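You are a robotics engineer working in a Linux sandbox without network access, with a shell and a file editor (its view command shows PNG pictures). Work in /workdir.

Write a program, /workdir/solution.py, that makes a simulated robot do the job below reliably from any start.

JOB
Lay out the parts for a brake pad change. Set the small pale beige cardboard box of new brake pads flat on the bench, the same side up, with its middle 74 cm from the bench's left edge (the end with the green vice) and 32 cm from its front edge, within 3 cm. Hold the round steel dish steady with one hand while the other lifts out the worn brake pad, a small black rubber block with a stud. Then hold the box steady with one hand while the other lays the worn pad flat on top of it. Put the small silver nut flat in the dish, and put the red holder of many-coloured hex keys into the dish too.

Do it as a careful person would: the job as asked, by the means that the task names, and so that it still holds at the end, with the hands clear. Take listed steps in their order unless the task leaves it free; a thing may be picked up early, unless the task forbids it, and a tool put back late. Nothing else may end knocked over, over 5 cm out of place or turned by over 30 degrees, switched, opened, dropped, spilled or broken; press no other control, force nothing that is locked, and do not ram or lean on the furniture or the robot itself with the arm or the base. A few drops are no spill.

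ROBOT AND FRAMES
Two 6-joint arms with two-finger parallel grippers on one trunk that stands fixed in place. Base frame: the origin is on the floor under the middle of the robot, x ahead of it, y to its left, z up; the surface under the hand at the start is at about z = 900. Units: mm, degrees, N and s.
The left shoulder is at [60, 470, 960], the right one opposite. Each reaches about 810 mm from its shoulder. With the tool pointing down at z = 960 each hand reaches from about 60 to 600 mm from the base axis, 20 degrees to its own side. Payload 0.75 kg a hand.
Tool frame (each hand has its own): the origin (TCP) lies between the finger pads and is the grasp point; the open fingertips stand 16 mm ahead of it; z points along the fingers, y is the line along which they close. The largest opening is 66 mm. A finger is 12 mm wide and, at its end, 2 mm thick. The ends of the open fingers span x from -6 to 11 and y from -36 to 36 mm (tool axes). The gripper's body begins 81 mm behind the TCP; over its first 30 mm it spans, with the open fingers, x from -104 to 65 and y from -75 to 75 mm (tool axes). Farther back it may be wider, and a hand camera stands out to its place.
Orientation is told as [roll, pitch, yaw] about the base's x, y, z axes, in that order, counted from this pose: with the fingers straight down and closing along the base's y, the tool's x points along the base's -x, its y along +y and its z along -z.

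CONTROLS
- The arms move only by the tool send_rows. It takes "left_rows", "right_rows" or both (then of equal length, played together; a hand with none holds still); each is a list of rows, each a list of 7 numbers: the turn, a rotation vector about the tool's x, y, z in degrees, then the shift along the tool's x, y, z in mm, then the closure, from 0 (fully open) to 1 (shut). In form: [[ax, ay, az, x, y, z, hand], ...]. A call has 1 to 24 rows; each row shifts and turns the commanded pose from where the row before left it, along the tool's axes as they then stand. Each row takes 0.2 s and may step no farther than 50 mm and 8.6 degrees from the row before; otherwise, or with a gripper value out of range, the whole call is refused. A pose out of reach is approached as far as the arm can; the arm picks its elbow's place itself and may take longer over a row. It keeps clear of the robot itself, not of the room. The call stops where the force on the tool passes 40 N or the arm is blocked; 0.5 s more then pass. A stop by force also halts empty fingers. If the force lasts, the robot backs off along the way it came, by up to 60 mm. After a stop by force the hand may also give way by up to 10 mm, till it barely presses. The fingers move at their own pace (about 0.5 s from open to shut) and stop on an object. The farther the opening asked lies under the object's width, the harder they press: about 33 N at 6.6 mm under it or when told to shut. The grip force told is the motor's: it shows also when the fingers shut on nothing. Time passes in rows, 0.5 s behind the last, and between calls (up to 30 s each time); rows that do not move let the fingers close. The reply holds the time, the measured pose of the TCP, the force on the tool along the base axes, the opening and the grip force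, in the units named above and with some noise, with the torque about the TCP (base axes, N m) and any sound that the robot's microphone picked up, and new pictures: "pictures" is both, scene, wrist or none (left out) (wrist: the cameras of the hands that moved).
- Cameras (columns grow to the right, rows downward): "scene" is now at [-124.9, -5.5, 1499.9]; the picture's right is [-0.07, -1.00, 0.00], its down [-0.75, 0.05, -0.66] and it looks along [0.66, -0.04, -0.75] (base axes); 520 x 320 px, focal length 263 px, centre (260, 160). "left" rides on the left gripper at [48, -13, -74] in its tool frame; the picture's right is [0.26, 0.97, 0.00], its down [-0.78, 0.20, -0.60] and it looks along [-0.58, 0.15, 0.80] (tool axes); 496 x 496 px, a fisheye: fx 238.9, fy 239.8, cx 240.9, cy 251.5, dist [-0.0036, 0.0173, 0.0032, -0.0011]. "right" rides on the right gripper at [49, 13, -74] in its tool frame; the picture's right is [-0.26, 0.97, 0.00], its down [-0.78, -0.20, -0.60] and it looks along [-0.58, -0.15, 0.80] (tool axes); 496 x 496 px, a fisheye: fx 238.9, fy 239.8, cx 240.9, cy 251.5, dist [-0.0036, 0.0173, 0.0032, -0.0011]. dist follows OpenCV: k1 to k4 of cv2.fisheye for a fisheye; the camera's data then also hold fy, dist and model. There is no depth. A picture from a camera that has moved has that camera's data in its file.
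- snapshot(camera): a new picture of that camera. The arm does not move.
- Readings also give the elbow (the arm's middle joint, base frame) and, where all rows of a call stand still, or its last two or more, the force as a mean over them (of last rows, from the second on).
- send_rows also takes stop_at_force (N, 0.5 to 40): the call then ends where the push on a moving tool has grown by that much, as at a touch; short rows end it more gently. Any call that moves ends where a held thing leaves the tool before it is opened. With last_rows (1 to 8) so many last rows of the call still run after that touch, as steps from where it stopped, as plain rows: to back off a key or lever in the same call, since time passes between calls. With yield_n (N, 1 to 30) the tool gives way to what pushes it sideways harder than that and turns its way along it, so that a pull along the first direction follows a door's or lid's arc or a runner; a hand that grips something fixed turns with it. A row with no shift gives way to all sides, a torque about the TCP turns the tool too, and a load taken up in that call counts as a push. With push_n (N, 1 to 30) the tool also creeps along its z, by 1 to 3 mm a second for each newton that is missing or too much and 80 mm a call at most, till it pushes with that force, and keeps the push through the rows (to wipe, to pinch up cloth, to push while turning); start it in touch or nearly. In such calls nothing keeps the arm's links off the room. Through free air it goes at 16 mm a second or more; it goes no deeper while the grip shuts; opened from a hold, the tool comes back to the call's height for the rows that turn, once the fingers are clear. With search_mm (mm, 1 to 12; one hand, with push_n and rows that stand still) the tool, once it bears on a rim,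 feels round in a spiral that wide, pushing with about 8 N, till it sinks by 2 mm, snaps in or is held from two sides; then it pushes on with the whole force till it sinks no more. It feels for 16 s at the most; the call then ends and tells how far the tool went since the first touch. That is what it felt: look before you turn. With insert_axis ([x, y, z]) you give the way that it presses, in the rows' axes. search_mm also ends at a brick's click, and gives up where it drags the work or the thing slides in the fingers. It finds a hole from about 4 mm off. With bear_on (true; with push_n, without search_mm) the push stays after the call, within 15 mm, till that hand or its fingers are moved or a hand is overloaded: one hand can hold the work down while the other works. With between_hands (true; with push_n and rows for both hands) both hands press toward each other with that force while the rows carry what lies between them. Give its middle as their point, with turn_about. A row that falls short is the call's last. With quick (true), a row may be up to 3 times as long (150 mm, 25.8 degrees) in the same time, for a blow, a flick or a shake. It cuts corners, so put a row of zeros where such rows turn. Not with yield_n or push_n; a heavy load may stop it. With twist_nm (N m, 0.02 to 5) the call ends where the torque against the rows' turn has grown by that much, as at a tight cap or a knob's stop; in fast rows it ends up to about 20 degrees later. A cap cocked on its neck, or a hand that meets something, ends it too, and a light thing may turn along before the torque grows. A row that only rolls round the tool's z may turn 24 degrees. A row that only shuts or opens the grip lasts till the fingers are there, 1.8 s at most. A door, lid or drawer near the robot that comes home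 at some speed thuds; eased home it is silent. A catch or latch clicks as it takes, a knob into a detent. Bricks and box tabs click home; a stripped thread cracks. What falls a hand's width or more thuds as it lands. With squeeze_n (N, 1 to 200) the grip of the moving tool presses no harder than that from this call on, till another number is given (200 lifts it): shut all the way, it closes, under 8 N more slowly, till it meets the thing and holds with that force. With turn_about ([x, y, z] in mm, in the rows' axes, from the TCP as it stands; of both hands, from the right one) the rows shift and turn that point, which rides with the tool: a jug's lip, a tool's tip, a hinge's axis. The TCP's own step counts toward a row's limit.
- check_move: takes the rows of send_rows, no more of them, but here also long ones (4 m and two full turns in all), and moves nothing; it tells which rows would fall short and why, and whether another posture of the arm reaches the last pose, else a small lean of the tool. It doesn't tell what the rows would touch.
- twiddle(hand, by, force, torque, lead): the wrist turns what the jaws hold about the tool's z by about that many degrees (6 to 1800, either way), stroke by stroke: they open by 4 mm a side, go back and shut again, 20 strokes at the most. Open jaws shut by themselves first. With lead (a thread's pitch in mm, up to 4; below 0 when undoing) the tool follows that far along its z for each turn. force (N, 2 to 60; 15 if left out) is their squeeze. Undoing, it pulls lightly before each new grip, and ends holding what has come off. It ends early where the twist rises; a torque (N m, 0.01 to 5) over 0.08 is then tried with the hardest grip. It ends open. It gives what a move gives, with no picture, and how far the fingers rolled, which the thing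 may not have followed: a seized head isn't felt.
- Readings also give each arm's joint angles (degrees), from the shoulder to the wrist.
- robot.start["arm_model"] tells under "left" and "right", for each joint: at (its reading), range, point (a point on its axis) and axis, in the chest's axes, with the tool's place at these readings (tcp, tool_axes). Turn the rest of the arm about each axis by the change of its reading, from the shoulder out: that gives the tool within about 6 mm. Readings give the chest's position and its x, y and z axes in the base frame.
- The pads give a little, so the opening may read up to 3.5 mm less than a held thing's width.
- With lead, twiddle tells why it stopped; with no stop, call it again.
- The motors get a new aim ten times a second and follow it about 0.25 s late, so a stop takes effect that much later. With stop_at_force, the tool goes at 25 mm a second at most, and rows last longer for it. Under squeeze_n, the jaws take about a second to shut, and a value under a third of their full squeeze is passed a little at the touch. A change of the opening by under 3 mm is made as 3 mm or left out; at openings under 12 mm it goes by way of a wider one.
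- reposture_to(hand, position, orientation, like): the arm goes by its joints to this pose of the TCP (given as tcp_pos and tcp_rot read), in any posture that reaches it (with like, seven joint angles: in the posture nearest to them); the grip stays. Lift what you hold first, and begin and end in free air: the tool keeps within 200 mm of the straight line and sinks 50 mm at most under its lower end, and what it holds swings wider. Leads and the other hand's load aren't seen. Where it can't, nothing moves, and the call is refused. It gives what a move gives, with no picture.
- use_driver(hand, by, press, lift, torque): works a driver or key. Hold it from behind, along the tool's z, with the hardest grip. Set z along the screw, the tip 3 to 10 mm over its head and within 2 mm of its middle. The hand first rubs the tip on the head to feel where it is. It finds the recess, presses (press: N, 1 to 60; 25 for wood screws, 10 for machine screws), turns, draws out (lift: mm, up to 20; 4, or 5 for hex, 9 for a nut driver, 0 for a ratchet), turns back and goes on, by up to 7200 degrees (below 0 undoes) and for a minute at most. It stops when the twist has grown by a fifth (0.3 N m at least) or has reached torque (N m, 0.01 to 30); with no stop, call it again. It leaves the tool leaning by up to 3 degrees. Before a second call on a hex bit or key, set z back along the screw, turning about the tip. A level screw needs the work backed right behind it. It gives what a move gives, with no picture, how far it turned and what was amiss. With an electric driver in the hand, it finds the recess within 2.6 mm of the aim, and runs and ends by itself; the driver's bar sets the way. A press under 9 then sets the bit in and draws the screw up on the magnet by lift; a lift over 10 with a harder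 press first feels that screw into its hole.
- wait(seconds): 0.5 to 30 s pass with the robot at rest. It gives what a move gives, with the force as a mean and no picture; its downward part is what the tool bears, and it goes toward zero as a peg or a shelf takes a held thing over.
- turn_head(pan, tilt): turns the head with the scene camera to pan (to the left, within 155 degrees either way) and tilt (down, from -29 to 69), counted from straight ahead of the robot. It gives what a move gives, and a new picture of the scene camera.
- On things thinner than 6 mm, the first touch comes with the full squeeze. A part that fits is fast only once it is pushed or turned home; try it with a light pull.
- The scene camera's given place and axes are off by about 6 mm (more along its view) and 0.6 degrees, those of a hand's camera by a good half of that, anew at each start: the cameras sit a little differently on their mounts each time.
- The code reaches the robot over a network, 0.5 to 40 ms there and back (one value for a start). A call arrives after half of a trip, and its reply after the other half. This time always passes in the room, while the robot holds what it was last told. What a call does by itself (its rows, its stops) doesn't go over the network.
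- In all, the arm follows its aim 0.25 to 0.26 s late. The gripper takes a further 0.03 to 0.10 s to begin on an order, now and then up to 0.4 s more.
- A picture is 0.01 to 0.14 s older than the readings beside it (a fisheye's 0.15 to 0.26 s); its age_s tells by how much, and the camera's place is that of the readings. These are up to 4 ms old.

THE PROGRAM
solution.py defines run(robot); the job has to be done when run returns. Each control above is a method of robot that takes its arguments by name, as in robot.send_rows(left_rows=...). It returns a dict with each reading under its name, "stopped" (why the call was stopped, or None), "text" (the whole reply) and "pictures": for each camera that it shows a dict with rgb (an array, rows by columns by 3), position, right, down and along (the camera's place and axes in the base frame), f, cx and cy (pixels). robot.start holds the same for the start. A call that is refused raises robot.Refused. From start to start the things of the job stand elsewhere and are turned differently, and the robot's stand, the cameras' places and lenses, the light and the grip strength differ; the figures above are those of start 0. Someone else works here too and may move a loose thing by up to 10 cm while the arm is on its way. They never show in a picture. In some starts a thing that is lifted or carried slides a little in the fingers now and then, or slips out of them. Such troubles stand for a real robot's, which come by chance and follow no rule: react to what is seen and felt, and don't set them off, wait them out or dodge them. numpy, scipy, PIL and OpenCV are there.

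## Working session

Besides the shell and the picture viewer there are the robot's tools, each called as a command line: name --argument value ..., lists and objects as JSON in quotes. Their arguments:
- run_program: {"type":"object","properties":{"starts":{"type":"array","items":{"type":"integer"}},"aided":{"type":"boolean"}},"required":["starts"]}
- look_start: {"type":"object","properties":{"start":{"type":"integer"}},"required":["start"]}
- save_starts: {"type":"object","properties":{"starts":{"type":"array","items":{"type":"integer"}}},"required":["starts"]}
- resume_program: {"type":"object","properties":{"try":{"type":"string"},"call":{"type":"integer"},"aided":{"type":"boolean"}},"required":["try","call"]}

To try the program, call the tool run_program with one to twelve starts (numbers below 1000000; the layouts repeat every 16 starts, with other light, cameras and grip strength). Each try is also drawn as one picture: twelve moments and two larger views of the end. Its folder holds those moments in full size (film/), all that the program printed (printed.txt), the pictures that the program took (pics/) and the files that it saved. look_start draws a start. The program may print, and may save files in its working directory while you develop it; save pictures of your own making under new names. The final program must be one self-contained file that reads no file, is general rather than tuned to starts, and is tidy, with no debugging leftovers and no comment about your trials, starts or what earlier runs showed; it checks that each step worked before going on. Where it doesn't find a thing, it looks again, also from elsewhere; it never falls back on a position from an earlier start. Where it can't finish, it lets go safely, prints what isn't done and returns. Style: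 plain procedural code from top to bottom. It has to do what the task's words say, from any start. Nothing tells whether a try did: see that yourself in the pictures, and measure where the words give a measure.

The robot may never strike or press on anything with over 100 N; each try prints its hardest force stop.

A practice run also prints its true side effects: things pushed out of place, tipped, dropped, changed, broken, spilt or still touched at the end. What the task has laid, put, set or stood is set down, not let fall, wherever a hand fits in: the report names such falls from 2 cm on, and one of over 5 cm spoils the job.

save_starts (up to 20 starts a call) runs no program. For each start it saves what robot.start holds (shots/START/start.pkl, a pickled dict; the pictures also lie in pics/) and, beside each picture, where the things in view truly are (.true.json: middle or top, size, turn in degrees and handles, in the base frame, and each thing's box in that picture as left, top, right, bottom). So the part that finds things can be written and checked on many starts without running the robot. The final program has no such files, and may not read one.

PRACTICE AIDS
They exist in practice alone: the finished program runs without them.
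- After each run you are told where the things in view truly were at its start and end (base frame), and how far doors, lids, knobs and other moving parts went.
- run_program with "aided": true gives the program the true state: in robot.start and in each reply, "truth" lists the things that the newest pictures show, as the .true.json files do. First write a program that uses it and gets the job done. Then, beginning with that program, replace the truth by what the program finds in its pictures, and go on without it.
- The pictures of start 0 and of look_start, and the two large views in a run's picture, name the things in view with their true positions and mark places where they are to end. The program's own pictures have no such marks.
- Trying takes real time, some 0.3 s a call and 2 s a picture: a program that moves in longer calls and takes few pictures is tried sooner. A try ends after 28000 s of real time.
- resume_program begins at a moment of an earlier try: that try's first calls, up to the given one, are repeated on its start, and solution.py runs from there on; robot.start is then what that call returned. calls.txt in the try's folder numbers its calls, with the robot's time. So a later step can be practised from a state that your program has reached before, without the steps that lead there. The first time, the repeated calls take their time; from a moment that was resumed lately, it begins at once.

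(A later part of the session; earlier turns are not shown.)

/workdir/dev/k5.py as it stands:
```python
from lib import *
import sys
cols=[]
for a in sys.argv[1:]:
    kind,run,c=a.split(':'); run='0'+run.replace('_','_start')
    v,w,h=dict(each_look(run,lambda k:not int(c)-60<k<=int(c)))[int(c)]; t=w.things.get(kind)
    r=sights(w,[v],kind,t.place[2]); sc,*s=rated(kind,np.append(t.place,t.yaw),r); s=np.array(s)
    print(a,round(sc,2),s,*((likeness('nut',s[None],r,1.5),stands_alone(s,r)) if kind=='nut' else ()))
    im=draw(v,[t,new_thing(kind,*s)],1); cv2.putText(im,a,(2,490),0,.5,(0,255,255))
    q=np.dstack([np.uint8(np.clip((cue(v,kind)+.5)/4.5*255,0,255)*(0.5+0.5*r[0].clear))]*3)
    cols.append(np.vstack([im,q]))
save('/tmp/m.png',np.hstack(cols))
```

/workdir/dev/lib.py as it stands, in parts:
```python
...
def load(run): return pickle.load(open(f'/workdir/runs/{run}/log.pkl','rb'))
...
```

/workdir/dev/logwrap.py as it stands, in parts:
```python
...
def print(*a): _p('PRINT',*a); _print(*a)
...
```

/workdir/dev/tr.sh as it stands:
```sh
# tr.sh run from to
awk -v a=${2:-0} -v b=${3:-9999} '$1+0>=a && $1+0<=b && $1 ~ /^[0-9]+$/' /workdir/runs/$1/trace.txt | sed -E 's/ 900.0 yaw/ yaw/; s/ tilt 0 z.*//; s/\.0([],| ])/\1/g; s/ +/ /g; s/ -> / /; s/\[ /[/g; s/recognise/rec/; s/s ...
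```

run_program --starts '[31,21,17,19,22,23,24,25,26,32,33,34]' --aided true

```text
start 31: the program ran to its end; ended at 430 s after 195 calls; force stops 0; side effects: none; picture: runs/017_start31/film.png
truly, at the start (base frame, mm): brake pad box middle [380.0, 213.0, 916.0], turned -90.0 degrees; service bench top top [680.0, -100.0, 900.0], turned -90.0 degrees; steel parts dish middle [420.0, -20.0, 921.0], turned -90.0 degrees; worn brake block middle [430.0, -20.0, 919.0], turned -90.0 degrees; nut middle [512.0, 148.0, 904.0], turned 107.0 degrees; hex key set middle [510.0, -130.0, 914.0], turned 0.0 degrees; small sprocket middle [580.0, 430.0, 901.0], turned -90.0 degrees
truly, at the end (base frame, mm): brake pad box middle [558.0, 49.0, 916.0], turned -80.0 degrees; service bench top top [680.0, -100.0, 900.0], turned -90.0 degrees; steel parts dish middle [413.0, -19.0, 921.0], turned -97.0 degrees; worn brake block middle [576.0, 24.0, 937.0], turned -125.0 degrees; nut middle [439.0, -54.0, 918.0], turned 59.0 degrees; hex key set middle [415.0, -19.0, 928.0], turned 5.0 degrees; sponge middle [350.0, -500.0, 916.0]; bolt middle [350.0, -600.0, 909.0], turned -90.0 degrees; inflator chuck middle [577.0, -385.0, 911.0], turned 90.0 degrees; small sprocket middle [580.0, 430.0, 901.0], turned -90.0 degrees; axle nut spanner middle [573.0, -514.0, 903.0], turned -28.0 degrees; gauge zero key middle [675.0, -427.0, 1087.0], slid to -0.0 (shut 0.0, open 2.0); large sprocket middle [600.0, 540.0, 901.0], turned -90.0 degrees; inflator hose middle [655.0, -285.0, 907.0]; bearing block middle [690.0, 540.0, 928.0], turned -90.0 degrees; chain guard plate middle [570.0, -741.0, 906.0], turned -90.0 degrees
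truly, parts that move: gauge zero key slides from 0 (shut) to 2 (open) mm: -0 at the start, -0 to -0 on the way, -0 at the end; vice jaw slides from 0 (shut) to 70 (open) mm: 44 at the start, 44 to 44 on the way, 44 at the end; cleaner start key slides from 0 (shut) to 2 (open) mm: -0 at the start, -0 to -0 on the way, -0 at the end; cleaner time dial turns from -50 (shut) to 50 (open) degrees: -50 at the start, -50 to -50 on the way, -50 at the end; inflator plus key slides from 0 (shut) to 2 (open) mm: -0 at the start, -0 to -0 on the way, -0 at the end; inflator start key slides from 0 (shut) to 2 (open) mm: -0 at the start, -0 to -0 on the way, -0 at the end; inflator minus key slides from 0 (shut) to 2 (open) mm: -0 at the start, -0 to -0 on the way, -0 at the end; spare drill battery release button slides from 0 (shut) to 3 (open) mm: -0 at the start, -0 to -0 on the way, -0 at the end
All parts are laid out.

start 21: the program ran to its end; ended at 415 s after 185 calls; force stops 0; side effects: none; picture: runs/017_start21/film.png
truly, at the start (base frame, mm): brake pad box middle [470.0, 136.0, 916.0], turned -90.0 degrees; service bench top top [680.0, -100.0, 900.0], turned -90.0 degrees; steel parts dish middle [420.0, -20.0, 921.0], turned -90.0 degrees; worn brake block middle [430.0, -20.0, 919.0], turned -90.0 degrees; nut middle [274.0, 102.0, 904.0], turned 11.0 degrees; hex key set middle [496.0, -220.0, 914.0], turned -78.0 degrees; large sprocket middle [600.0, 540.0, 901.0], turned -90.0 degrees; sponge middle [350.0, -500.0, 916.0]
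truly, at the end (base frame, mm): brake pad box middle [555.0, 56.0, 916.0], turned -80.0 degrees; service bench top top [680.0, -100.0, 900.0], turned -90.0 degrees; steel parts dish middle [412.0, -20.0, 921.0], turned -97.0 degrees; worn brake block middle [565.0, 35.0, 937.0], turned -119.0 degrees; nut middle [438.0, -54.0, 918.0], turned 0.0 degrees; hex key set middle [411.0, -21.0, 928.0], turned -179.0 degrees; sponge middle [350.0, -500.0, 916.0]; bolt middle [350.0, -600.0, 909.0], turned -90.0 degrees; inflator chuck middle [577.0, -386.0, 911.0], turned 90.0 degrees; small sprocket middle [580.0, 430.0, 901.0], turned -90.0 degrees; axle nut spanner middle [573.0, -514.0, 903.0], turned -28.0 degrees; gauge zero key middle [675.0, -427.0, 1087.0], slid to -0.0 (shut 0.0, open 2.0); large sprocket middle [600.0, 540.0, 901.0], turned -90.0 degrees; inflator hose middle [655.0, -285.0, 907.0]; bearing block middle [690.0, 540.0, 928.0], turned -90.0 degrees; chain guard plate middle [570.0, -741.0, 906.0], turned -90.0 degrees
truly, parts that move: gauge zero key slides from 0 (shut) to 2 (open) mm: -0 at the start, -0 to -0 on the way, -0 at the end; vice jaw slides from 0 (shut) to 70 (open) mm: 44 at the start, 44 to 44 on the way, 44 at the end; cleaner time dial turns from -50 (shut) to 50 (open) degrees: -50 at the start, -50 to -50 on the way, -50 at the end; cleaner start key slides from 0 (shut) to 2 (open) mm: -0 at the start, -0 to -0 on the way, -0 at the end; inflator start key slides from 0 (shut) to 2 (open) mm: -0 at the start, -0 to -0 on the way, -0 at the end; inflator plus key slides from 0 (shut) to 2 (open) mm: -0 at the start, -0 to -0 on the way, -0 at the end; inflator minus key slides from 0 (shut) to 2 (open) mm: -0 at the start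, -0 to -0 on the way, -0 at the end; spare drill battery release button slides from 0 (shut) to 3 (open) mm: -0 at the start, -0 to -0 on the way, -0 at the end
The keys slipped out of the right hand.
All parts are laid out.

start 17: the program ran to its end; ended at 371 s after 168 calls; force stops 1, the hardest at 40 N; side effects: none; picture: runs/017_start17/film.png
truly, at the start (base frame, mm): brake pad box middle [407.0, 255.0, 916.0], turned -90.0 degrees; service bench top top [680.0, -100.0, 900.0], turned -90.0 degrees; steel parts dish middle [420.0, -20.0, 921.0], turned -90.0 degrees; worn brake block middle [430.0, -20.0, 919.0], turned -90.0 degrees; nut middle [279.0, 145.0, 904.0], turned 128.0 degrees; hex key set middle [496.0, -186.0, 914.0], turned 106.0 degrees; sponge middle [350.0, -500.0, 916.0]
truly, at the end (base frame, mm): brake pad box middle [559.0, 59.0, 916.0], turned -80.0 degrees; service bench top top [680.0, -100.0, 900.0], turned -90.0 degrees; steel parts dish middle [421.0, -20.0, 921.0], turned -89.0 degrees; worn brake block middle [573.0, 40.0, 937.0], turned -120.0 degrees; nut middle [445.0, -55.0, 918.0], turned 120.0 degrees; hex key set middle [423.0, -19.0, 928.0], turned 10.0 degrees; sponge middle [350.0, -500.0, 916.0]; bolt middle [350.0, -600.0, 909.0], turned -90.0 degrees; inflator chuck middle [577.0, -385.0, 911.0], turned 90.0 degrees; small sprocket middle [580.0, 430.0, 901.0], turned -90.0 degrees; axle nut spanner middle [573.0, -514.0, 903.0], turned -28.0 degrees; gauge zero key middle [675.0, -427.0, 1087.0], slid to -0.0 (shut 0.0, open 2.0); large sprocket middle [600.0, 540.0, 901.0], turned -90.0 degrees; inflator hose middle [655.0, -285.0, 907.0]; bearing block middle [690.0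, 540.0, 928.0], turned -90.0 degrees
truly, parts that move: gauge zero key slides from 0 (shut) to 2 (open) mm: -0 at the start, -0 to -0 on the way, -0 at the end; vice jaw slides from 0 (shut) to 70 (open) mm: 44 at the start, 44 to 44 on the way, 44 at the end; cleaner time dial turns from -50 (shut) to 50 (open) degrees: -50 at the start, -50 to -50 on the way, -50 at the end; cleaner start key slides from 0 (shut) to 2 (open) mm: -0 at the start, -0 to -0 on the way, -0 at the end; inflator start key slides from 0 (shut) to 2 (open) mm: -0 at the start, -0 to -0 on the way, -0 at the end; inflator plus key slides from 0 (shut) to 2 (open) mm: -0 at the start, -0 to -0 on the way, -0 at the end; inflator minus key slides from 0 (shut) to 2 (open) mm: -0 at the start, -0 to -0 on the way, -0 at the end; spare drill battery release button slides from 0 (shut) to 3 (open) mm: -0 at the start, -0 to -0 on the way, -0 at the end
All parts are laid out.

start 19: the program ran to its end; ended at 389 s after 167 calls; force stops 0; side effects: none; picture: runs/017_start19/film.png
truly, at the start (base frame, mm): brake pad box middle [433.0, 306.0, 916.0], turned -90.0 degrees; service bench top top [680.0, -100.0, 900.0], turned -90.0 degrees; steel parts dish middle [420.0, -20.0, 921.0], turned -90.0 degrees; worn brake block middle [430.0, -20.0, 919.0], turned -90.0 degrees; nut middle [294.0, 96.0, 904.0], turned 53.0 degrees; hex key set middle [510.0, -130.0, 914.0], turned 0.0 degrees
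truly, at the end (base frame, mm): brake pad box middle [558.0, 51.0, 916.0], turned -78.0 degrees; service bench top top [680.0, -100.0, 900.0], turned -90.0 degrees; steel parts dish middle [415.0, -21.0, 921.0], turned -94.0 degrees; worn brake block middle [571.0, 31.0, 937.0], turned -114.0 degrees; nut middle [434.0, -57.0, 918.0], turned 60.0 degrees; hex key set middle [418.0, -20.0, 928.0], turned -5.0 degrees; sponge middle [350.0, -500.0, 916.0]; bolt middle [350.0, -600.0, 909.0], turned -90.0 degrees; inflator chuck middle [577.0, -385.0, 911.0], turned 90.0 degrees; axle nut spanner middle [573.0, -514.0, 903.0], turned -28.0 degrees; small sprocket middle [580.0, 430.0, 901.0], turned -90.0 degrees; gauge zero key middle [675.0, -427.0, 1087.0], slid to -0.0 (shut 0.0, open 2.0); large sprocket middle [600.0, 540.0, 901.0], turned -90.0 degrees; inflator hose middle [655.0, -285.0, 907.0]; bearing block middle [690.0, 540.0, 928.0], turned -90.0 degrees; chain guard plate middle [570.0, -741.0, 906.0], turned -90.0 degrees
truly, parts that move: gauge zero key slides from 0 (shut) to 2 (open) mm: -0 at the start, -0 to -0 on the way, -0 at the end; vice jaw slides from 0 (shut) to 70 (open) mm: 44 at the start, 44 to 44 on the way, 44 at the end; cleaner time dial turns from -50 (shut) to 50 (open) degrees: -50 at the start, -50 to -50 on the way, -50 at the end; cleaner lid turns from 0 (shut) to 100 (open) degrees: -0 at the start, -0 to -0 on the way, -0 at the end; cleaner start key slides from 0 (shut) to 2 (open) mm: -0 at the start, -0 to -0 on the way, -0 at the end; inflator start key slides from 0 (shut) to 2 (open) mm: -0 at the start, -0 to -0 on the way, -0 at the end; inflator plus key slides from 0 (shut) to 2 (open) mm: -0 at the start, -0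 to -0 on the way, -0 at the end; inflator minus key slides from 0 (shut) to 2 (open) mm: -0 at the start, -0 to -0 on the way, -0 at the end
All parts are laid out.

start 22: the program ran to its end; ended at 436 s after 199 calls; force stops 0; side effects: none; picture: runs/017_start22/film.png
truly, at the start (base frame, mm): brake pad box middle [414.0, 165.0, 916.0], turned -90.0 degrees; service bench top top [680.0, -100.0, 900.0], turned -90.0 degrees; steel parts dish middle [420.0, -20.0, 921.0], turned -90.0 degrees; worn brake block middle [430.0, -20.0, 919.0], turned -90.0 degrees; nut middle [311.0, 150.0, 904.0], turned 141.0 degrees; hex key set middle [495.0, -208.0, 914.0], turned -16.0 degrees
truly, at the end (base frame, mm): brake pad box middle [561.0, 53.0, 916.0], turned -79.0 degrees; service bench top top [680.0, -100.0, 900.0], turned -90.0 degrees; steel parts dish middle [418.0, -22.0, 921.0], turned -92.0 degrees; worn brake block middle [574.0, 34.0, 937.0], turned -116.0 degrees; nut middle [436.0, -56.0, 918.0], turned 121.0 degrees; hex key set middle [417.0, -21.0, 928.0], turned 5.0 degrees; sponge middle [350.0, -500.0, 916.0]; bolt middle [350.0, -600.0, 909.0], turned -90.0 degrees; small sprocket middle [580.0, 430.0, 901.0], turned -90.0 degrees; inflator chuck middle [577.0, -385.0, 911.0], turned 90.0 degrees; axle nut spanner middle [573.0, -514.0, 903.0], turned -28.0 degrees; gauge zero key middle [675.0, -427.0, 1087.0], slid to -0.0 (shut 0.0, open 2.0); large sprocket middle [600.0, 540.0, 901.0], turned -90.0 degrees; inflator hose middle [655.0, -285.0, 907.0]; bearing block middle [690.0, 540.0, 928.0], turned -90.0 degrees
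truly, parts that move: gauge zero key slides from 0 (shut) to 2 (open) mm: -0 at the start, -0 to -0 on the way, -0 at the end; vice jaw slides from 0 (shut) to 70 (open) mm: 44 at the start, 44 to 44 on the way, 44 at the end; cleaner start key slides from 0 (shut) to 2 (open) mm: -0 at the start, -0 to -0 on the way, -0 at the end; cleaner time dial turns from -50 (shut) to 50 (open) degrees: -50 at the start, -50 to -50 on the way, -50 at the end; inflator start key slides from 0 (shut) to 2 (open) mm: -0 at the start, -0 to -0 on the way, -0 at the end; inflator plus key slides from 0 (shut) to 2 (open) mm: -0 at the start, -0 to -0 on the way, -0 at the end; inflator minus key slides from 0 (shut) to 2 (open) mm: -0 at the start, -0 to -0 on the way, -0 at the end; spare drill battery release button slides from 0 (shut) to 3 (open) mm: -0 at the start, -0 to -0 on the way, -0 at the end
The keys slipped out of the right hand.
All parts are laid out.

start 23: the program ran to its end; ended at 361 s after 163 calls; force stops 0; side effects: none; picture: runs/017_start23/film.png
truly, at the start (base frame, mm): brake pad box middle [418.0, 176.0, 916.0], turned -90.0 degrees; service bench top top [680.0, -100.0, 900.0], turned -90.0 degrees; steel parts dish middle [420.0, -20.0, 921.0], turned -90.0 degrees; worn brake block middle [430.0, -20.0, 919.0], turned -90.0 degrees; nut middle [368.0, 80.0, 904.0], turned 116.0 degrees; hex key set middle [511.0, -218.0, 914.0], turned 58.0 degrees; sponge middle [350.0, -500.0, 916.0]
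truly, at the end (base frame, mm): brake pad box middle [559.0, 60.0, 916.0], turned -81.0 degrees; service bench top top [680.0, -100.0, 900.0], turned -90.0 degrees; steel parts dish middle [423.0, -20.0, 921.0], turned -88.0 degrees; worn brake block middle [567.0, 36.0, 937.0], turned -118.0 degrees; nut middle [449.0, -55.0, 918.0], turned 121.0 degrees; hex key set middle [426.0, -16.0, 928.0], turned 6.0 degrees; sponge middle [350.0, -500.0, 916.0]; bolt middle [350.0, -600.0, 909.0], turned -90.0 degrees; inflator chuck middle [577.0, -386.0, 911.0], turned 90.0 degrees; axle nut spanner middle [573.0, -514.0, 903.0], turned -28.0 degrees; small sprocket middle [580.0, 430.0, 901.0], turned -90.0 degrees; gauge zero key middle [675.0, -427.0, 1087.0], slid to -0.0 (shut 0.0, open 2.0); large sprocket middle [600.0, 540.0, 901.0], turned -90.0 degrees; inflator hose middle [655.0, -285.0, 907.0]; bearing block middle [690.0, 540.0, 928.0], turned -90.0 degrees; chain guard plate middle [570.0, -741.0, 906.0], turned -90.0 degrees
truly, parts that move: vice jaw slides from 0 (shut) to 70 (open) mm: 44 at the start, 44 to 44 on the way, 44 at the end; vice handle turns from 0 (shut) to 6300 (open) degrees: 3960 at the start, 3960 to 3960 on the way, 3960 at the end; cleaner start key slides from 0 (shut) to 2 (open) mm: -0 at the start, -0 to -0 on the way, -0 at the end; cleaner time dial turns from -50 (shut) to 50 (open) degrees: -50 at the start, -50 to -50 on the way, -50 at the end; gauge zero key slides from 0 (shut) to 2 (open) mm: -0 at the start, -0 to -0 on the way, -0 at the end; inflator start key slides from 0 (shut) to 2 (open) mm: -0 at the start, -0 to -0 on the way, -0 at the end; inflator plus key slides from 0 (shut) to 2 (open) mm: -0 at the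 start, -0 to -0 on the way, -0 at the end; inflator minus key slides from 0 (shut) to 2 (open) mm: -0 at the start, -0 to -0 on the way, -0 at the end
All parts are laid out.

start 24: the program ran to its end; ended at 388 s after 170 calls; force stops 0; side effects: none; picture: runs/017_start24/film.png
truly, at the start (base frame, mm): brake pad box middle [482.0, 218.0, 916.0], turned -90.0 degrees; service bench top top [680.0, -200.0, 900.0], turned -90.0 degrees; steel parts dish middle [420.0, -120.0, 921.0], turned -90.0 degrees; worn brake block middle [430.0, -120.0, 919.0], turned -90.0 degrees; nut middle [382.0, 19.0, 904.0], turned 32.0 degrees; hex key set middle [543.0, -199.0, 914.0], turned -99.0 degrees; small sprocket middle [580.0, 330.0, 901.0], turned -90.0 degrees
truly, at the end (base frame, mm): brake pad box middle [562.0, -38.0, 916.0], turned -52.0 degrees; service bench top top [680.0, -200.0, 900.0], turned -90.0 degrees; steel parts dish middle [415.0, -117.0, 921.0], turned -93.0 degrees; worn brake block middle [579.0, -55.0, 937.0], turned -105.0 degrees; nut middle [397.0, -87.0, 918.0], turned 120.0 degrees; hex key set middle [418.0, -115.0, 928.0], turned 0.0 degrees; sponge middle [350.0, -600.0, 916.0]; bolt middle [350.0, -700.0, 909.0], turned -90.0 degrees; inflator chuck middle [577.0, -485.0, 911.0], turned 90.0 degrees; small sprocket middle [580.0, 330.0, 901.0], turned -90.0 degrees; large sprocket middle [600.0, 440.0, 901.0], turned -90.0 degrees; axle nut spanner middle [573.0, -614.0, 903.0], turned -28.0 degrees; gauge zero key middle [675.0, -527.0, 1087.0], slid to -0.0 (shut 0.0, open 2.0); inflator hose middle [655.0, -385.0, 907.0]; bearing block middle [690.0, 440.0, 928.0], turned -90.0 degrees
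truly, parts that move: vice jaw slides from 0 (shut) to 70 (open) mm: 44 at the start, 44 to 44 on the way, 44 at the end; vice handle turns from 0 (shut) to 6300 (open) degrees: 3960 at the start, 3960 to 3960 on the way, 3960 at the end; cleaner start key slides from 0 (shut) to 2 (open) mm: -0 at the start, -0 to -0 on the way, -0 at the end; cleaner time dial turns from -50 (shut) to 50 (open) degrees: -50 at the start, -50 to -50 on the way, -50 at the end; inflator start key slides from 0 (shut) to 2 (open) mm: -0 at the start, -0 to -0 on the way, -0 at the end; inflator plus key slides from 0 (shut) to 2 (open) mm: -0 at the start, -0 to -0 on the way, -0 at the end; inflator minus key slides from 0 (shut) to 2 (open) mm: -0 at the start, -0 to -0 on the way, -0 at the end; gauge zero key slides from 0 (shut) to 2 (open) mm: -0 at the start, -0 to -0 on the way, -0 at the end
All parts are laid out.

start 25: the program ran to its end; ended at 362 s after 159 calls; force stops 0; side effects: none; picture: runs/017_start25/film.png
truly, at the start (base frame, mm): brake pad box middle [411.0, 129.0, 916.0], turned -90.0 degrees; service bench top top [680.0, -100.0, 900.0], turned -90.0 degrees; steel parts dish middle [420.0, -20.0, 921.0], turned -90.0 degrees; worn brake block middle [430.0, -20.0, 919.0], turned -90.0 degrees; nut middle [337.0, 190.0, 904.0], turned -145.0 degrees; hex key set middle [501.0, -251.0, 914.0], turned 131.0 degrees; sponge middle [350.0, -500.0, 916.0]
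truly, at the end (base frame, mm): brake pad box middle [558.0, 51.0, 916.0], turned -75.0 degrees; service bench top top [680.0, -100.0, 900.0], turned -90.0 degrees; steel parts dish middle [416.0, -19.0, 921.0], turned -95.0 degrees; worn brake block middle [572.0, 34.0, 937.0], turned -111.0 degrees; nut middle [440.0, -54.0, 918.0], turned -162.0 degrees; hex key set middle [413.0, -16.0, 928.0], turned -175.0 degrees; sponge middle [350.0, -500.0, 916.0]; bolt middle [350.0, -600.0, 909.0], turned -90.0 degrees; inflator chuck middle [577.0, -386.0, 911.0], turned 90.0 degrees; small sprocket middle [580.0, 430.0, 901.0], turned -90.0 degrees; axle nut spanner middle [573.0, -514.0, 903.0], turned -28.0 degrees; large sprocket middle [600.0, 540.0, 901.0], turned -90.0 degrees; gauge zero key middle [675.0, -427.0, 1087.0], slid to -0.0 (shut 0.0, open 2.0); inflator hose middle [655.0, -285.0, 907.0]; bearing block middle [690.0, 540.0, 928.0], turned -90.0 degrees
truly, parts that move: gauge zero key slides from 0 (shut) to 2 (open) mm: -0 at the start, -0 to -0 on the way, -0 at the end; vice jaw slides from 0 (shut) to 70 (open) mm: 44 at the start, 44 to 44 on the way, 44 at the end; cleaner time dial turns from -50 (shut) to 50 (open) degrees: -50 at the start, -50 to -50 on the way, -50 at the end; cleaner start key slides from 0 (shut) to 2 (open) mm: -0 at the start, -0 to -0 on the way, -0 at the end; inflator start key slides from 0 (shut) to 2 (open) mm: -0 at the start, -0 to -0 on the way, -0 at the end; inflator plus key slides from 0 (shut) to 2 (open) mm: -0 at the start, -0 to -0 on the way, -0 at the end; inflator minus key slides from 0 (shut) to 2 (open) mm: -0 at the start, -0 to -0 on the way, -0 at the end; spare drill battery release button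 slides from 0 (shut) to 3 (open) mm: -0 at the start, -0 to -0 on the way, -0 at the end
All parts are laid out.

start 26: the program ran to its end; ended at 394 s after 175 calls; force stops 0; side effects: none; picture: runs/017_start26/film.png
truly, at the start (base frame, mm): brake pad box middle [400.0, 173.0, 916.0], turned -90.0 degrees; service bench top top [680.0, -100.0, 900.0], turned -90.0 degrees; steel parts dish middle [420.0, -20.0, 921.0], turned -90.0 degrees; worn brake block middle [430.0, -20.0, 919.0], turned -90.0 degrees; nut middle [458.0, 145.0, 904.0], turned -141.0 degrees; hex key set middle [508.0, -210.0, 914.0], turned 99.0 degrees; sponge middle [350.0, -500.0, 916.0]
truly, at the end (base frame, mm): brake pad box middle [559.0, 56.0, 916.0], turned -80.0 degrees; service bench top top [680.0, -100.0, 900.0], turned -90.0 degrees; steel parts dish middle [419.0, -18.0, 921.0], turned -92.0 degrees; worn brake block middle [572.0, 35.0, 937.0], turned -120.0 degrees; nut middle [441.0, -55.0, 918.0], turned -157.0 degrees; hex key set middle [414.0, -18.0, 928.0], turned 4.0 degrees; sponge middle [350.0, -500.0, 916.0]; bolt middle [350.0, -600.0, 909.0], turned -90.0 degrees; inflator chuck middle [577.0, -386.0, 911.0], turned 90.0 degrees; small sprocket middle [580.0, 430.0, 901.0], turned -90.0 degrees; axle nut spanner middle [573.0, -514.0, 903.0], turned -28.0 degrees; gauge zero key middle [675.0, -427.0, 1087.0], slid to -0.0 (shut 0.0, open 2.0); large sprocket middle [600.0, 540.0, 901.0], turned -90.0 degrees; inflator hose middle [655.0, -285.0, 907.0]; bearing block middle [690.0, 540.0, 928.0], turned -90.0 degrees
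truly, parts that move: gauge zero key slides from 0 (shut) to 2 (open) mm: -0 at the start, -0 to -0 on the way, -0 at the end; vice jaw slides from 0 (shut) to 70 (open) mm: 44 at the start, 44 to 44 on the way, 44 at the end; cleaner start key slides from 0 (shut) to 2 (open) mm: -0 at the start, -0 to -0 on the way, -0 at the end; cleaner time dial turns from -50 (shut) to 50 (open) degrees: -50 at the start, -50 to -50 on the way, -50 at the end; inflator start key slides from 0 (shut) to 2 (open) mm: -0 at the start, -0 to -0 on the way, -0 at the end; inflator plus key slides from 0 (shut) to 2 (open) mm: -0 at the start, -0 to -0 on the way, -0 at the end; inflator minus key slides from 0 (shut) to 2 (open) mm: -0 at the start, -0 to -0 on the way, -0 at the end; spare drill battery release button slides from 0 (shut) to 3 (open) mm: -0 at the start, -0 to -0 on the way, -0 at the end
All parts are laid out.

start 32: the program ran to its end; ended at 361 s after 160 calls; force stops 0; side effects: none; picture: runs/017_start32/film.png
truly, at the start (base frame, mm): brake pad box middle [390.0, 223.0, 916.0], turned -90.0 degrees; service bench top top [680.0, -100.0, 900.0], turned -90.0 degrees; steel parts dish middle [420.0, -20.0, 921.0], turned -90.0 degrees; worn brake block middle [430.0, -20.0, 919.0], turned -90.0 degrees; nut middle [504.0, 166.0, 904.0], turned 13.0 degrees; hex key set middle [502.0, -220.0, 914.0], turned 78.0 degrees; small sprocket middle [580.0, 430.0, 901.0], turned -90.0 degrees; sponge middle [350.0, -500.0, 916.0]
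truly, at the end (base frame, mm): brake pad box middle [559.0, 57.0, 916.0], turned -80.0 degrees; service bench top top [680.0, -100.0, 900.0], turned -90.0 degrees; steel parts dish middle [415.0, -20.0, 921.0], turned -95.0 degrees; worn brake block middle [573.0, 38.0, 937.0], turned -115.0 degrees; nut middle [436.0, -51.0, 918.0], turned 1.0 degrees; hex key set middle [418.0, -18.0, 928.0], turned 10.0 degrees; sponge middle [350.0, -500.0, 916.0]; bolt middle [350.0, -600.0, 909.0], turned -90.0 degrees; inflator chuck middle [577.0, -385.0, 911.0], turned 90.0 degrees; small sprocket middle [580.0, 430.0, 901.0], turned -90.0 degrees; axle nut spanner middle [573.0, -514.0, 903.0], turned -28.0 degrees; gauge zero key middle [675.0, -427.0, 1087.0], slid to -0.0 (shut 0.0, open 2.0); large sprocket middle [600.0, 540.0, 901.0], turned -90.0 degrees; inflator hose middle [655.0, -285.0, 907.0]; bearing block middle [690.0, 540.0, 928.0], turned -90.0 degrees; chain guard plate middle [570.0, -741.0, 906.0], turned -90.0 degrees
truly, parts that move: gauge zero key slides from 0 (shut) to 2 (open) mm: -0 at the start, -0 to -0 on the way, -0 at the end; vice jaw slides from 0 (shut) to 70 (open) mm: 44 at the start, 44 to 44 on the way, 44 at the end; cleaner time dial turns from -50 (shut) to 50 (open) degrees: -50 at the start, -50 to -50 on the way, -50 at the end; cleaner start key slides from 0 (shut) to 2 (open) mm: -0 at the start, -0 to -0 on the way, -0 at the end; inflator start key slides from 0 (shut) to 2 (open) mm: -0 at the start, -0 to -0 on the way, -0 at the end; inflator minus key slides from 0 (shut) to 2 (open) mm: -0 at the start, -0 to -0 on the way, -0 at the end; inflator plus key slides from 0 (shut) to 2 (open) mm: -0 at the start, -0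 to -0 on the way, -0 at the end; gauge feeler slides from -4 (shut) to 4 (open) mm: 0.4 at the start, 0.4 to 0.4 on the way, 0.4 at the end
All parts are laid out.

start 33: the program ran to its end; ended at 434 s after 194 calls; force stops 3, the hardest at 40 N; side effects: none; picture: runs/017_start33/film.png
truly, at the start (base frame, mm): brake pad box middle [407.0, 255.0, 916.0], turned -90.0 degrees; service bench top top [680.0, -100.0, 900.0], turned -90.0 degrees; steel parts dish middle [420.0, -20.0, 921.0], turned -90.0 degrees; worn brake block middle [430.0, -20.0, 919.0], turned -90.0 degrees; nut middle [279.0, 145.0, 904.0], turned 128.0 degrees; hex key set middle [496.0, -186.0, 914.0], turned 106.0 degrees
truly, at the end (base frame, mm): brake pad box middle [562.0, 60.0, 916.0], turned -75.0 degrees; service bench top top [680.0, -100.0, 900.0], turned -90.0 degrees; steel parts dish middle [425.0, -22.0, 921.0], turned -87.0 degrees; worn brake block middle [580.0, 39.0, 937.0], turned -128.0 degrees; nut middle [446.0, -57.0, 918.0], turned 118.0 degrees; hex key set middle [426.0, -21.0, 928.0], turned 9.0 degrees; sponge middle [350.0, -500.0, 916.0]; bolt middle [350.0, -600.0, 909.0], turned -90.0 degrees; inflator chuck middle [577.0, -386.0, 911.0], turned 90.0 degrees; small sprocket middle [580.0, 430.0, 901.0], turned -90.0 degrees; axle nut spanner middle [573.0, -514.0, 903.0], turned -28.0 degrees; gauge zero key middle [675.0, -427.0, 1087.0], slid to -0.0 (shut 0.0, open 2.0); large sprocket middle [600.0, 540.0, 901.0], turned -90.0 degrees; inflator hose middle [655.0, -285.0, 907.0]; bearing block middle [690.0, 540.0, 928.0], turned -90.0 degrees
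truly, parts that move: gauge zero key slides from 0 (shut) to 2 (open) mm: -0 at the start, -0 to -0 on the way, -0 at the end; vice jaw slides from 0 (shut) to 70 (open) mm: 44 at the start, 44 to 44 on the way, 44 at the end; cleaner start key slides from 0 (shut) to 2 (open) mm: -0 at the start, -0 to -0 on the way, -0 at the end; cleaner time dial turns from -50 (shut) to 50 (open) degrees: -50 at the start, -50 to -50 on the way, -50 at the end; inflator plus key slides from 0 (shut) to 2 (open) mm: -0 at the start, -0 to -0 on the way, -0 at the end; inflator start key slides from 0 (shut) to 2 (open) mm: -0 at the start, -0 to -0 on the way, -0 at the end; inflator minus key slides from 0 (shut) to 2 (open) mm: -0 at the start, -0 to -0 on the way, -0 at the end; spare drill battery release button slides from 0 (shut) to 3 (open) mm: -0 at the start, -0 to -0 on the way, -0 at the end
All parts are laid out.

start 34: the program ran to its end; ended at 364 s after 160 calls; force stops 0; side effects: none; picture: runs/017_start34/film.png
truly, at the start (base frame, mm): brake pad box middle [416.0, 183.0, 916.0], turned -90.0 degrees; service bench top top [680.0, -100.0, 900.0], turned -90.0 degrees; steel parts dish middle [420.0, -20.0, 921.0], turned -90.0 degrees; worn brake block middle [430.0, -20.0, 919.0], turned -90.0 degrees; nut middle [318.0, 112.0, 904.0], turned -26.0 degrees; hex key set middle [502.0, -174.0, 914.0], turned 36.0 degrees
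truly, at the end (base frame, mm): brake pad box middle [557.0, 49.0, 916.0], turned -78.0 degrees; service bench top top [680.0, -100.0, 900.0], turned -90.0 degrees; steel parts dish middle [418.0, -20.0, 921.0], turned -92.0 degrees; worn brake block middle [569.0, 31.0, 937.0], turned -115.0 degrees; nut middle [438.0, -57.0, 918.0], turned -6.0 degrees; hex key set middle [418.0, -19.0, 928.0], turned 1.0 degrees; sponge middle [350.0, -500.0, 916.0]; bolt middle [350.0, -600.0, 909.0], turned -90.0 degrees; inflator chuck middle [577.0, -386.0, 911.0], turned 90.0 degrees; axle nut spanner middle [573.0, -514.0, 903.0], turned -28.0 degrees; small sprocket middle [580.0, 430.0, 901.0], turned -90.0 degrees; gauge zero key middle [675.0, -427.0, 1087.0], slid to -0.0 (shut 0.0, open 2.0); large sprocket middle [600.0, 540.0, 901.0], turned -90.0 degrees; inflator hose middle [655.0, -285.0, 907.0]; bearing block middle [690.0, 540.0, 928.0], turned -90.0 degrees; chain guard plate middle [570.0, -741.0, 906.0], turned -90.0 degrees
truly, parts that move: gauge zero key slides from 0 (shut) to 2 (open) mm: -0 at the start, -0 to -0 on the way, -0 at the end; vice jaw slides from 0 (shut) to 70 (open) mm: 44 at the start, 44 to 44 on the way, 44 at the end; cleaner time dial turns from -50 (shut) to 50 (open) degrees: -50 at the start, -50 to -50 on the way, -50 at the end; cleaner start key slides from 0 (shut) to 2 (open) mm: -0 at the start, -0 to -0 on the way, -0 at the end; inflator start key slides from 0 (shut) to 2 (open) mm: -0 at the start, -0 to -0 on the way, -0 at the end; inflator plus key slides from 0 (shut) to 2 (open) mm: -0 at the start, -0 to -0 on the way, -0 at the end; inflator minus key slides from 0 (shut) to 2 (open) mm: -0 at the start, -0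 to -0 on the way, -0 at the end; spare drill battery release button slides from 0 (shut) to 3 (open) mm: -0 at the start, -0 to -0 on the way, -0 at the end
All parts are laid out.
```

```bash
cd /workdir/dev; python3 - <<'EOF'
import json,glob
f=sorted(glob.glob('/workdir/shots/0/pics/*scene.true.json'))[0]
d=json.load(open(f))
for t in (d if isinstance(d,list) else d.get('things',d)):
    if 'bench' in t['name'] or 'box' in t['name']: print(t)
EOF
cat sm.py; python3 sm.py 017 | cut -c1-220
```

```text
{'name': 'brake pad box', 'centre': [390.0, 223.0, 916.0], 'size': [110.0, 50.0, 32.0], 'yaw': -90.0, 'tilt': 0, 'foot_top_z': [900.0, 932.0], 'box': [151, 153, 195, 175]}
{'name': 'service bench top', 'top': [680.0, -100.0, 900.0], 'size': [1720.0, 350.0], 'yaw': -90.0}
# summary of runs: sm.py prefix
import sys,glob,re,pickle,numpy as np
NAME={'box':'brake pad box','dish':'steel parts dish','pad':'worn brake block','nut':'nut','keys':'hex key set'}
for d in sorted(sum([glob.glob('/workdir/runs/%s*'%a) for a in sys.argv[1:]],[]),key=lambda s:(s[:18],int(s.split('start')[1]))):
    T=open(d+'/trace.txt').read().split('\n'); print('==',d[14:],T[-2].split()[0],'calls')
    for l in T:
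        l=re.sub(' +',' ',l.replace(' -> ',' ').replace(' 900.0 yaw',' yaw'))
        m=re.search(r'recognise (-?[\d.]+) (\w+)',l)
        if re.search(r'PRINT|!!|FAILED|close_in False|search|Traceback',l) and 'All parts' not in l and 'left the tool' not in l or re.search(r'inspect \[.+\]|lies_right.*False',l) or (re.search(r'find (box|keys|pad|nut|dish)',l) and (int(l.split()[0])>27 and not 'dish' in l or int(l.split()[0])<=27 and 'None' in l)): print('  ',l[:125])
== 017_start17 168 calls
    94 !! STOP send_rows stopped in row 6 (right hand): the force on the tool passed its limit at 40 N (the readings are from af
== 017_start19 167 calls
    67 close_in False 
    97 find box [54. 54. 35.] None (3s)
    165 find keys [54. 34. 25.] keys 418.7 -20.9 914.0 yaw 170.1 | true [418.0, -20.0] yaw -5.0 tilt 0 z [914.0, 942.0] (6s)
    165 find nut [46. 42. 40.] None (5s)
== 017_start21 185 calls
    147 PRINT The keys slipped out of the right hand.
    152 find keys [87. 23. 22.] keys 496.7 -136.3 yaw 9.1 | true [498.0, -134.0] yaw -171.0 tilt 180 z [900.0, 928.0] (7s)
    152 lies_right ('keys', False) 
    152 lies_right ('keys', False) 
    183 find keys [57. 41. 19.] keys 411.0 -20.2 914.0 yaw 2.6 | true [411.0, -21.0] yaw -179.0 tilt 180 z [914.0, 942.0] (6s)
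    183 find nut [40. 37. 37.] None (5s)
== 017_start22 199 calls
    105 find box [71. 63. 63.] box 627.6 66.1 yaw 10.6 | true [561.0, 52.0] yaw -79.0 tilt 1 z [904.0, 937.0] (3s)
    161 PRINT The keys slipped out of the right hand.
    166 find keys [62. 36. 26.] keys 477.8 -198.8 yaw 173.7 | true [481.0, -205.0] yaw -7.0 tilt 0 z [900.0, 928.0] (7s)
    166 lies_right ('keys', False) 
    166 lies_right ('keys', False) 
    197 find nut [39. 39. 37.] None (5s)
== 017_start23 163 calls
    161 find keys [62. 46. 28.] keys 425.3 -18.6 914.0 yaw 9.7 | true [426.0, -16.0] yaw 6.0 tilt 0 z [914.0, 942.0] (6s)
== 017_start24 170 calls
    163 find keys [45. 26. 23.] keys 416.9 -114.5 914.0 yaw 0.3 | true [418.0, -115.0] yaw 0.0 tilt 0 z [914.0, 942.0] (7s)
== 017_start25 159 calls
    157 find keys [63. 30. 22.] keys 412.5 -12.0 914.0 yaw 6.5 | true [413.0, -16.0] yaw -175.0 tilt 0 z [914.0, 942.0] (5s)
== 017_start26 175 calls
    144 find keys [57. 25. 17.] keys 509.7 -206.4 yaw 98.7 | true [508.0, -210.0] yaw 99.0 tilt 0 z [900.0, 928.0] (3s)
    173 find keys [59. 38. 28.] keys 415.4 -19.7 914.0 yaw -1.7 | true [414.0, -18.0] yaw 4.0 tilt 0 z [914.0, 942.0] (4s)
    173 find nut [32. 30. 28.] None 
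== 017_start31 195 calls
    71 close_in False 
    79 find pad [99. 99. 99.] pad 382.7 -13.2 914.0 yaw 83.4 | true [393.0, -22.0] yaw -97.0 tilt 2 z [915.0, 927.0] (3s)
    79 close_in False (5s)
    193 find nut [51. 51. 48.] None (5s)
== 017_start32 160 calls
    158 find nut [39. 29. 27.] None (4s)
== 017_start33 194 calls
    63 find pad [96. 96. 95.] pad 388.0 -30.4 914.0 yaw 91.8 | true [400.0, -28.0] yaw -91.0 tilt 0 z [914.0, 924.0] (3s)
    63 close_in False (4s)
    118 !! STOP send_rows stopped in row 5 (right hand): the force on the tool passed its limit at 40 N (the readings are from a
    119 !! STOP send_rows stopped in row 3 (right hand): the force on the tool passed its limit at 40 N (the readings are from a
    123 !! STOP send_rows stopped in row 9 (right hand): the force on the tool passed its limit at 40 N (the readings are from a
    192 find nut [44. 40. 34.] None (5s)
== 017_start34 160 calls
    158 find keys [53. 37. 28.] keys 414.0 -13.9 914.0 yaw 2.0 | true [418.0, -19.0] yaw 1.0 tilt 0 z [914.0, 942.0] (7s)
    158 find nut [76. 76. 76.] nut 435.8 -54.1 914.0 yaw 0.0 | true [438.0, -57.0] yaw -6.0 tilt 0 z [914.0, 922.0] (3s)
```

View /workdir/runs/017_start33/film.png

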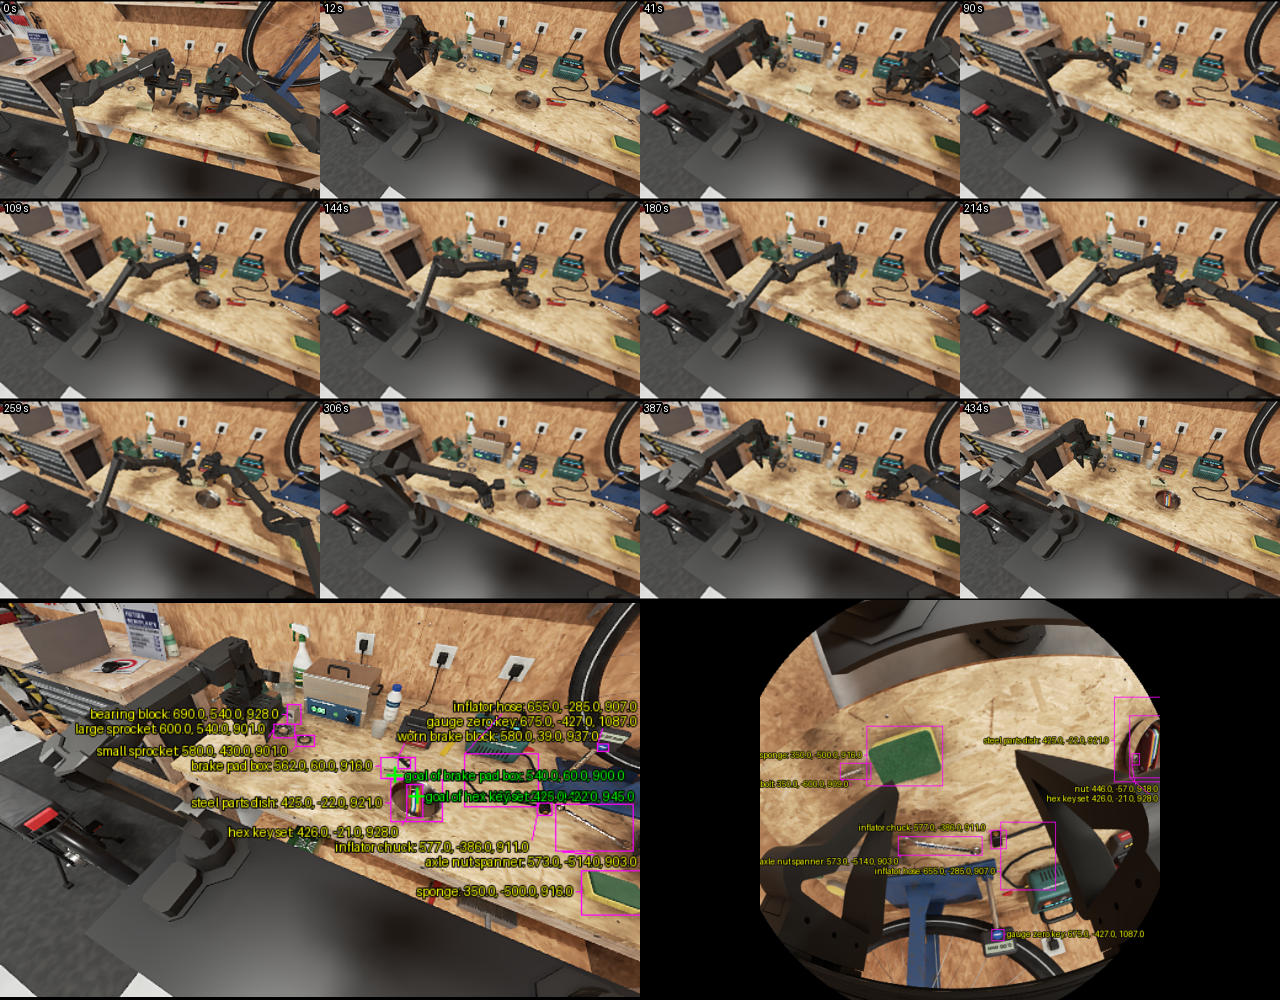

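```bash
cd /workdir/dev; export OMP_NUM_THREADS=1 OPENBLAS_NUM_THREADS=1; W=170 sh tr.sh 017_start33 104 128; echo; W=170 sh tr.sh 017_start17 86 100; echo;  W=170 sh tr.sh 017_start22 92 112; python3 k5.py box:17_22:105 box:17_19:97 box:17_33:116
```

```text
 105 look left off [-0.2 3. 2.8] [2.4 -0. -1. ] tip [547.5 98.7 946.7] 
 105 rec 0.97 box 558.4 60.4 yaw 104.4 | true [561, 61] yaw -75.0
 107 settle 2 calls miss [-1.1 -0.2 -2.4] stretch 508 
 108 drive touch miss [-0.9 0.2 0.2] F [-6.7, 2.8, 3.1] 
 109 open left 0: 49.1 force 9.9 
 109 set_down pad
 109 carry [577.2 54.2 953.7] az 55 tilt 53 tw 55
 109 low_legs [(20, 58)] 
 109 settle 0 calls miss [0. 0. 2.4] stretch 452 
 110 carry width 10.8 tip [576.7 55.8 979.5] 
 112 look right NL off [-3.6 -3.5 5.8] [-1.9 -2.8 -0.3] tip [576.7 55.9 979.7] 
 112 rec 0.77 box 556.7 69.2 yaw 106.9 | true [562, 61] yaw -75.0
 116 settle 4 calls miss [1.5 0.9 0.1] stretch 592 
 118 !! STOP send_rows stopped in row 5 (right hand): the force on the tool passed its limit at 40 N (the readings are from after the stop); the commanded pose is now the
 119 !! STOP send_rows stopped in row 3 (right hand): the force on the tool passed its limit at 40 N (the readings are from after the stop); the commanded pose is now the
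 122 settle 6 calls miss [0.5 -0.3 -0.8] stretch 590 
 123 !! STOP send_rows stopped in row 9 (right hand): the force on the tool passed its limit at 40 N (the readings are from after the stop); the commanded pose is now the
 124 drive touch miss [-0.1 0.2 7.3] F [-18.8, -17.9, -1.9] 
 125 open right 22: 21.8 force 0 
 127 open left 66: 66.1 force 0 
 128 free_hands 2 
 128 relocate pad

 88 settle 3 calls miss [-0.7 0.3 -3. ] stretch 535 
 89 drive touch miss [-0.2 1.3 -0.2] F [-1.9, 0.9, 1.8] 
 90 open left 0: 49.1 force 10.4 
 90 set_down pad
 90 carry [552.5 33.7 937.2] az 60 tilt 44 tw 60
 90 low_legs [(21, 58)] 
 90 settle 0 calls miss [0. 0. 0.5] stretch 412 
 91 carry width 11.1 tip [552.4 33.1 962.5] 
 93 look right off [1. -2. 3.2] [-1.7 -1.6 1.4] tip [550.8 30.7 960.5] 
 93 rec 0.93 box 557.8 62.9 yaw 98.2 | true [559, 59] yaw -80.0
 94 !! STOP send_rows stopped in row 6 (right hand): the force on the tool passed its limit at 40 N (the readings are from after the stop); the commanded pose is now the 
 95 settle 2 calls miss [0.4 0.1 2.1] stretch 585 
 96 settle 1 calls miss [0.8 0.6 -0.3] stretch 583 
 97 drive touch miss [1.2 0.7 4.7] F [9.7, 8.1, 5.6] 
 98 open right 27: 27 force 0 
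 100 open left 66: 65.9 force 0.1 

 92 settle 2 calls miss [-0.1 0.2 -1.9] stretch 551 
 94 look left off [-6.6 -1.8 -4.7] [-0.2 1.5 -1. ] tip [547.5 92.8 944.1] 
 94 rec 0.98 box 555.5 54.5 yaw 101.1 | true [561, 53] yaw -79.0
 97 settle 3 calls miss [0.2 0.3 -1.7] stretch 543 
 98 drive touch miss [1.7 -0.7 3.3] F [14.8, -6.5, -3.1] 
 99 open left 0: 49 force 11.6 
 99 set_down pad
 99 carry [552.5 27.1 937.9] az 65 tilt 48 tw 65
 99 low_legs [(4, 18), (12, 50)] 
 100 settle 1 calls miss [0.2 1.7 0.2] stretch 468 
 102 settle 1 calls miss [0.5 1.8 -2.1] stretch 497 
 103 carry width 10.9 tip [551.6 28.2 953.5] 
 105 look right NL off [-2.4 0.7 -2. ] [-2. 0.5 1.2] tip [551.7 28.4 953.7] 
 105 rec 0.63 no box 555.5 54.5 yaw 101.1 | true [561, 52] yaw -79 tilt 1 z [904, 937] 
 105 find box [71. 63. 63.] box 627.6 66.1 yaw 10.6 | true [561, 52] yaw -79 tilt 1 z [904, 937] (3s)
 107 settle 2 calls miss [0.9 -0.4 0.7] stretch 569 
 107 settle 0 calls miss [0.9 -0.4 0.7] stretch 569 
 108 drive touch miss [3. -0.4 5.4] F [3.6, 2.8, 8.6] 
 109 open right 27: 26.9 force 0.1 
 111 open left 66: 66.1 force 0.1 
 112 free_hands 2 
 112 relocate pad
box:17_22:105 0.64 [558.75  57.36 900.   102.35]
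box:17_19:97 0.66 [560.81  51.52 900.   100.17]Traceback (most recent call last):
  File "/workdir/dev/k5.py", line 6, in <module>
    v,w,h=dict(each_look(run,lambda k:not int(c)-60<k<=int(c)))[int(c)]; t=w.things.get(kind)
          ~~~~~~~~~~~~~~~~~~~~~~~~~~~~~~~~~~~~~~~~~~~~~~~~~~~~~^^^^^^^^
KeyError: 116
```

```bash
cd /workdir/dev; for r in /workdir/runs/017* /workdir/runs/016*; do echo -n "${r##*/} "; grep -A12 'set_down pad' $r/trace.txt | grep -m1 'true.*z \[' | sed 's/.*| true//' ; done
```

```text
017_start17  [559.0, 59.0] yaw -80.0 tilt 0 z [900.0, 932.0] 
017_start19  [558.0, 50.0] yaw -78.0 tilt 0 z [902.0, 934.0] 
017_start21  [555.0, 56.0] yaw -80.0 tilt 0 z [900.0, 932.0] 
017_start22  [561.0, 52.0] yaw -79.0 tilt 1 z [904.0, 937.0] 
017_start23  [559.0, 60.0] yaw -81.0 tilt 0 z [900.0, 932.0] 
017_start24  [562.0, -38.0] yaw -52.0 tilt 0 z [900.0, 932.0] 
017_start25  [557.0, 51.0] yaw -75.0 tilt 0 z [900.0, 932.0] 
017_start26  [559.0, 56.0] yaw -80.0 tilt 0 z [900.0, 932.0] 
017_start31  [558.0, 49.0] yaw -80.0 tilt 0 z [900.0, 932.0] 
017_start32  [558.0, 57.0] yaw -80.0 tilt 0 z [900.0, 932.0] 
017_start33  [562.0, 61.0] yaw -75.0 tilt 0 z [900.0, 932.0] 
017_start34  [558.0, 50.0] yaw -78.0 tilt 0 z [900.0, 932.0] 
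016_start10  [556.0, 63.0] yaw -76.0 tilt 0 z [900.0, 932.0] 
016_start16  [556.0, 61.0] yaw -75.0 tilt 0 z [900.0, 932.0] 
016_start21  [551.0, 63.0] yaw -84.0 tilt 0 z [900.0, 932.0] 
016_start28  [556.0, 57.0] yaw -82.0 tilt 0 z [900.0, 932.0] 
016_start29  [552.0, 59.0] yaw -81.0 tilt 0 z [900.0, 932.0] 
016_start3  [556.0, 57.0] yaw -73.0 tilt 0 z [900.0, 932.0] 
016_start30  [553.0, 104.0] yaw -79.0 tilt 0 z [900.0, 932.0] 
016_start31 016_start4  [558.0, 60.0] yaw -80.0 tilt 0 z [900.0, 932.0] 
016_start7  [555.0, 61.0] yaw -80.0 tilt 0 z [900.0, 932.0] 
```

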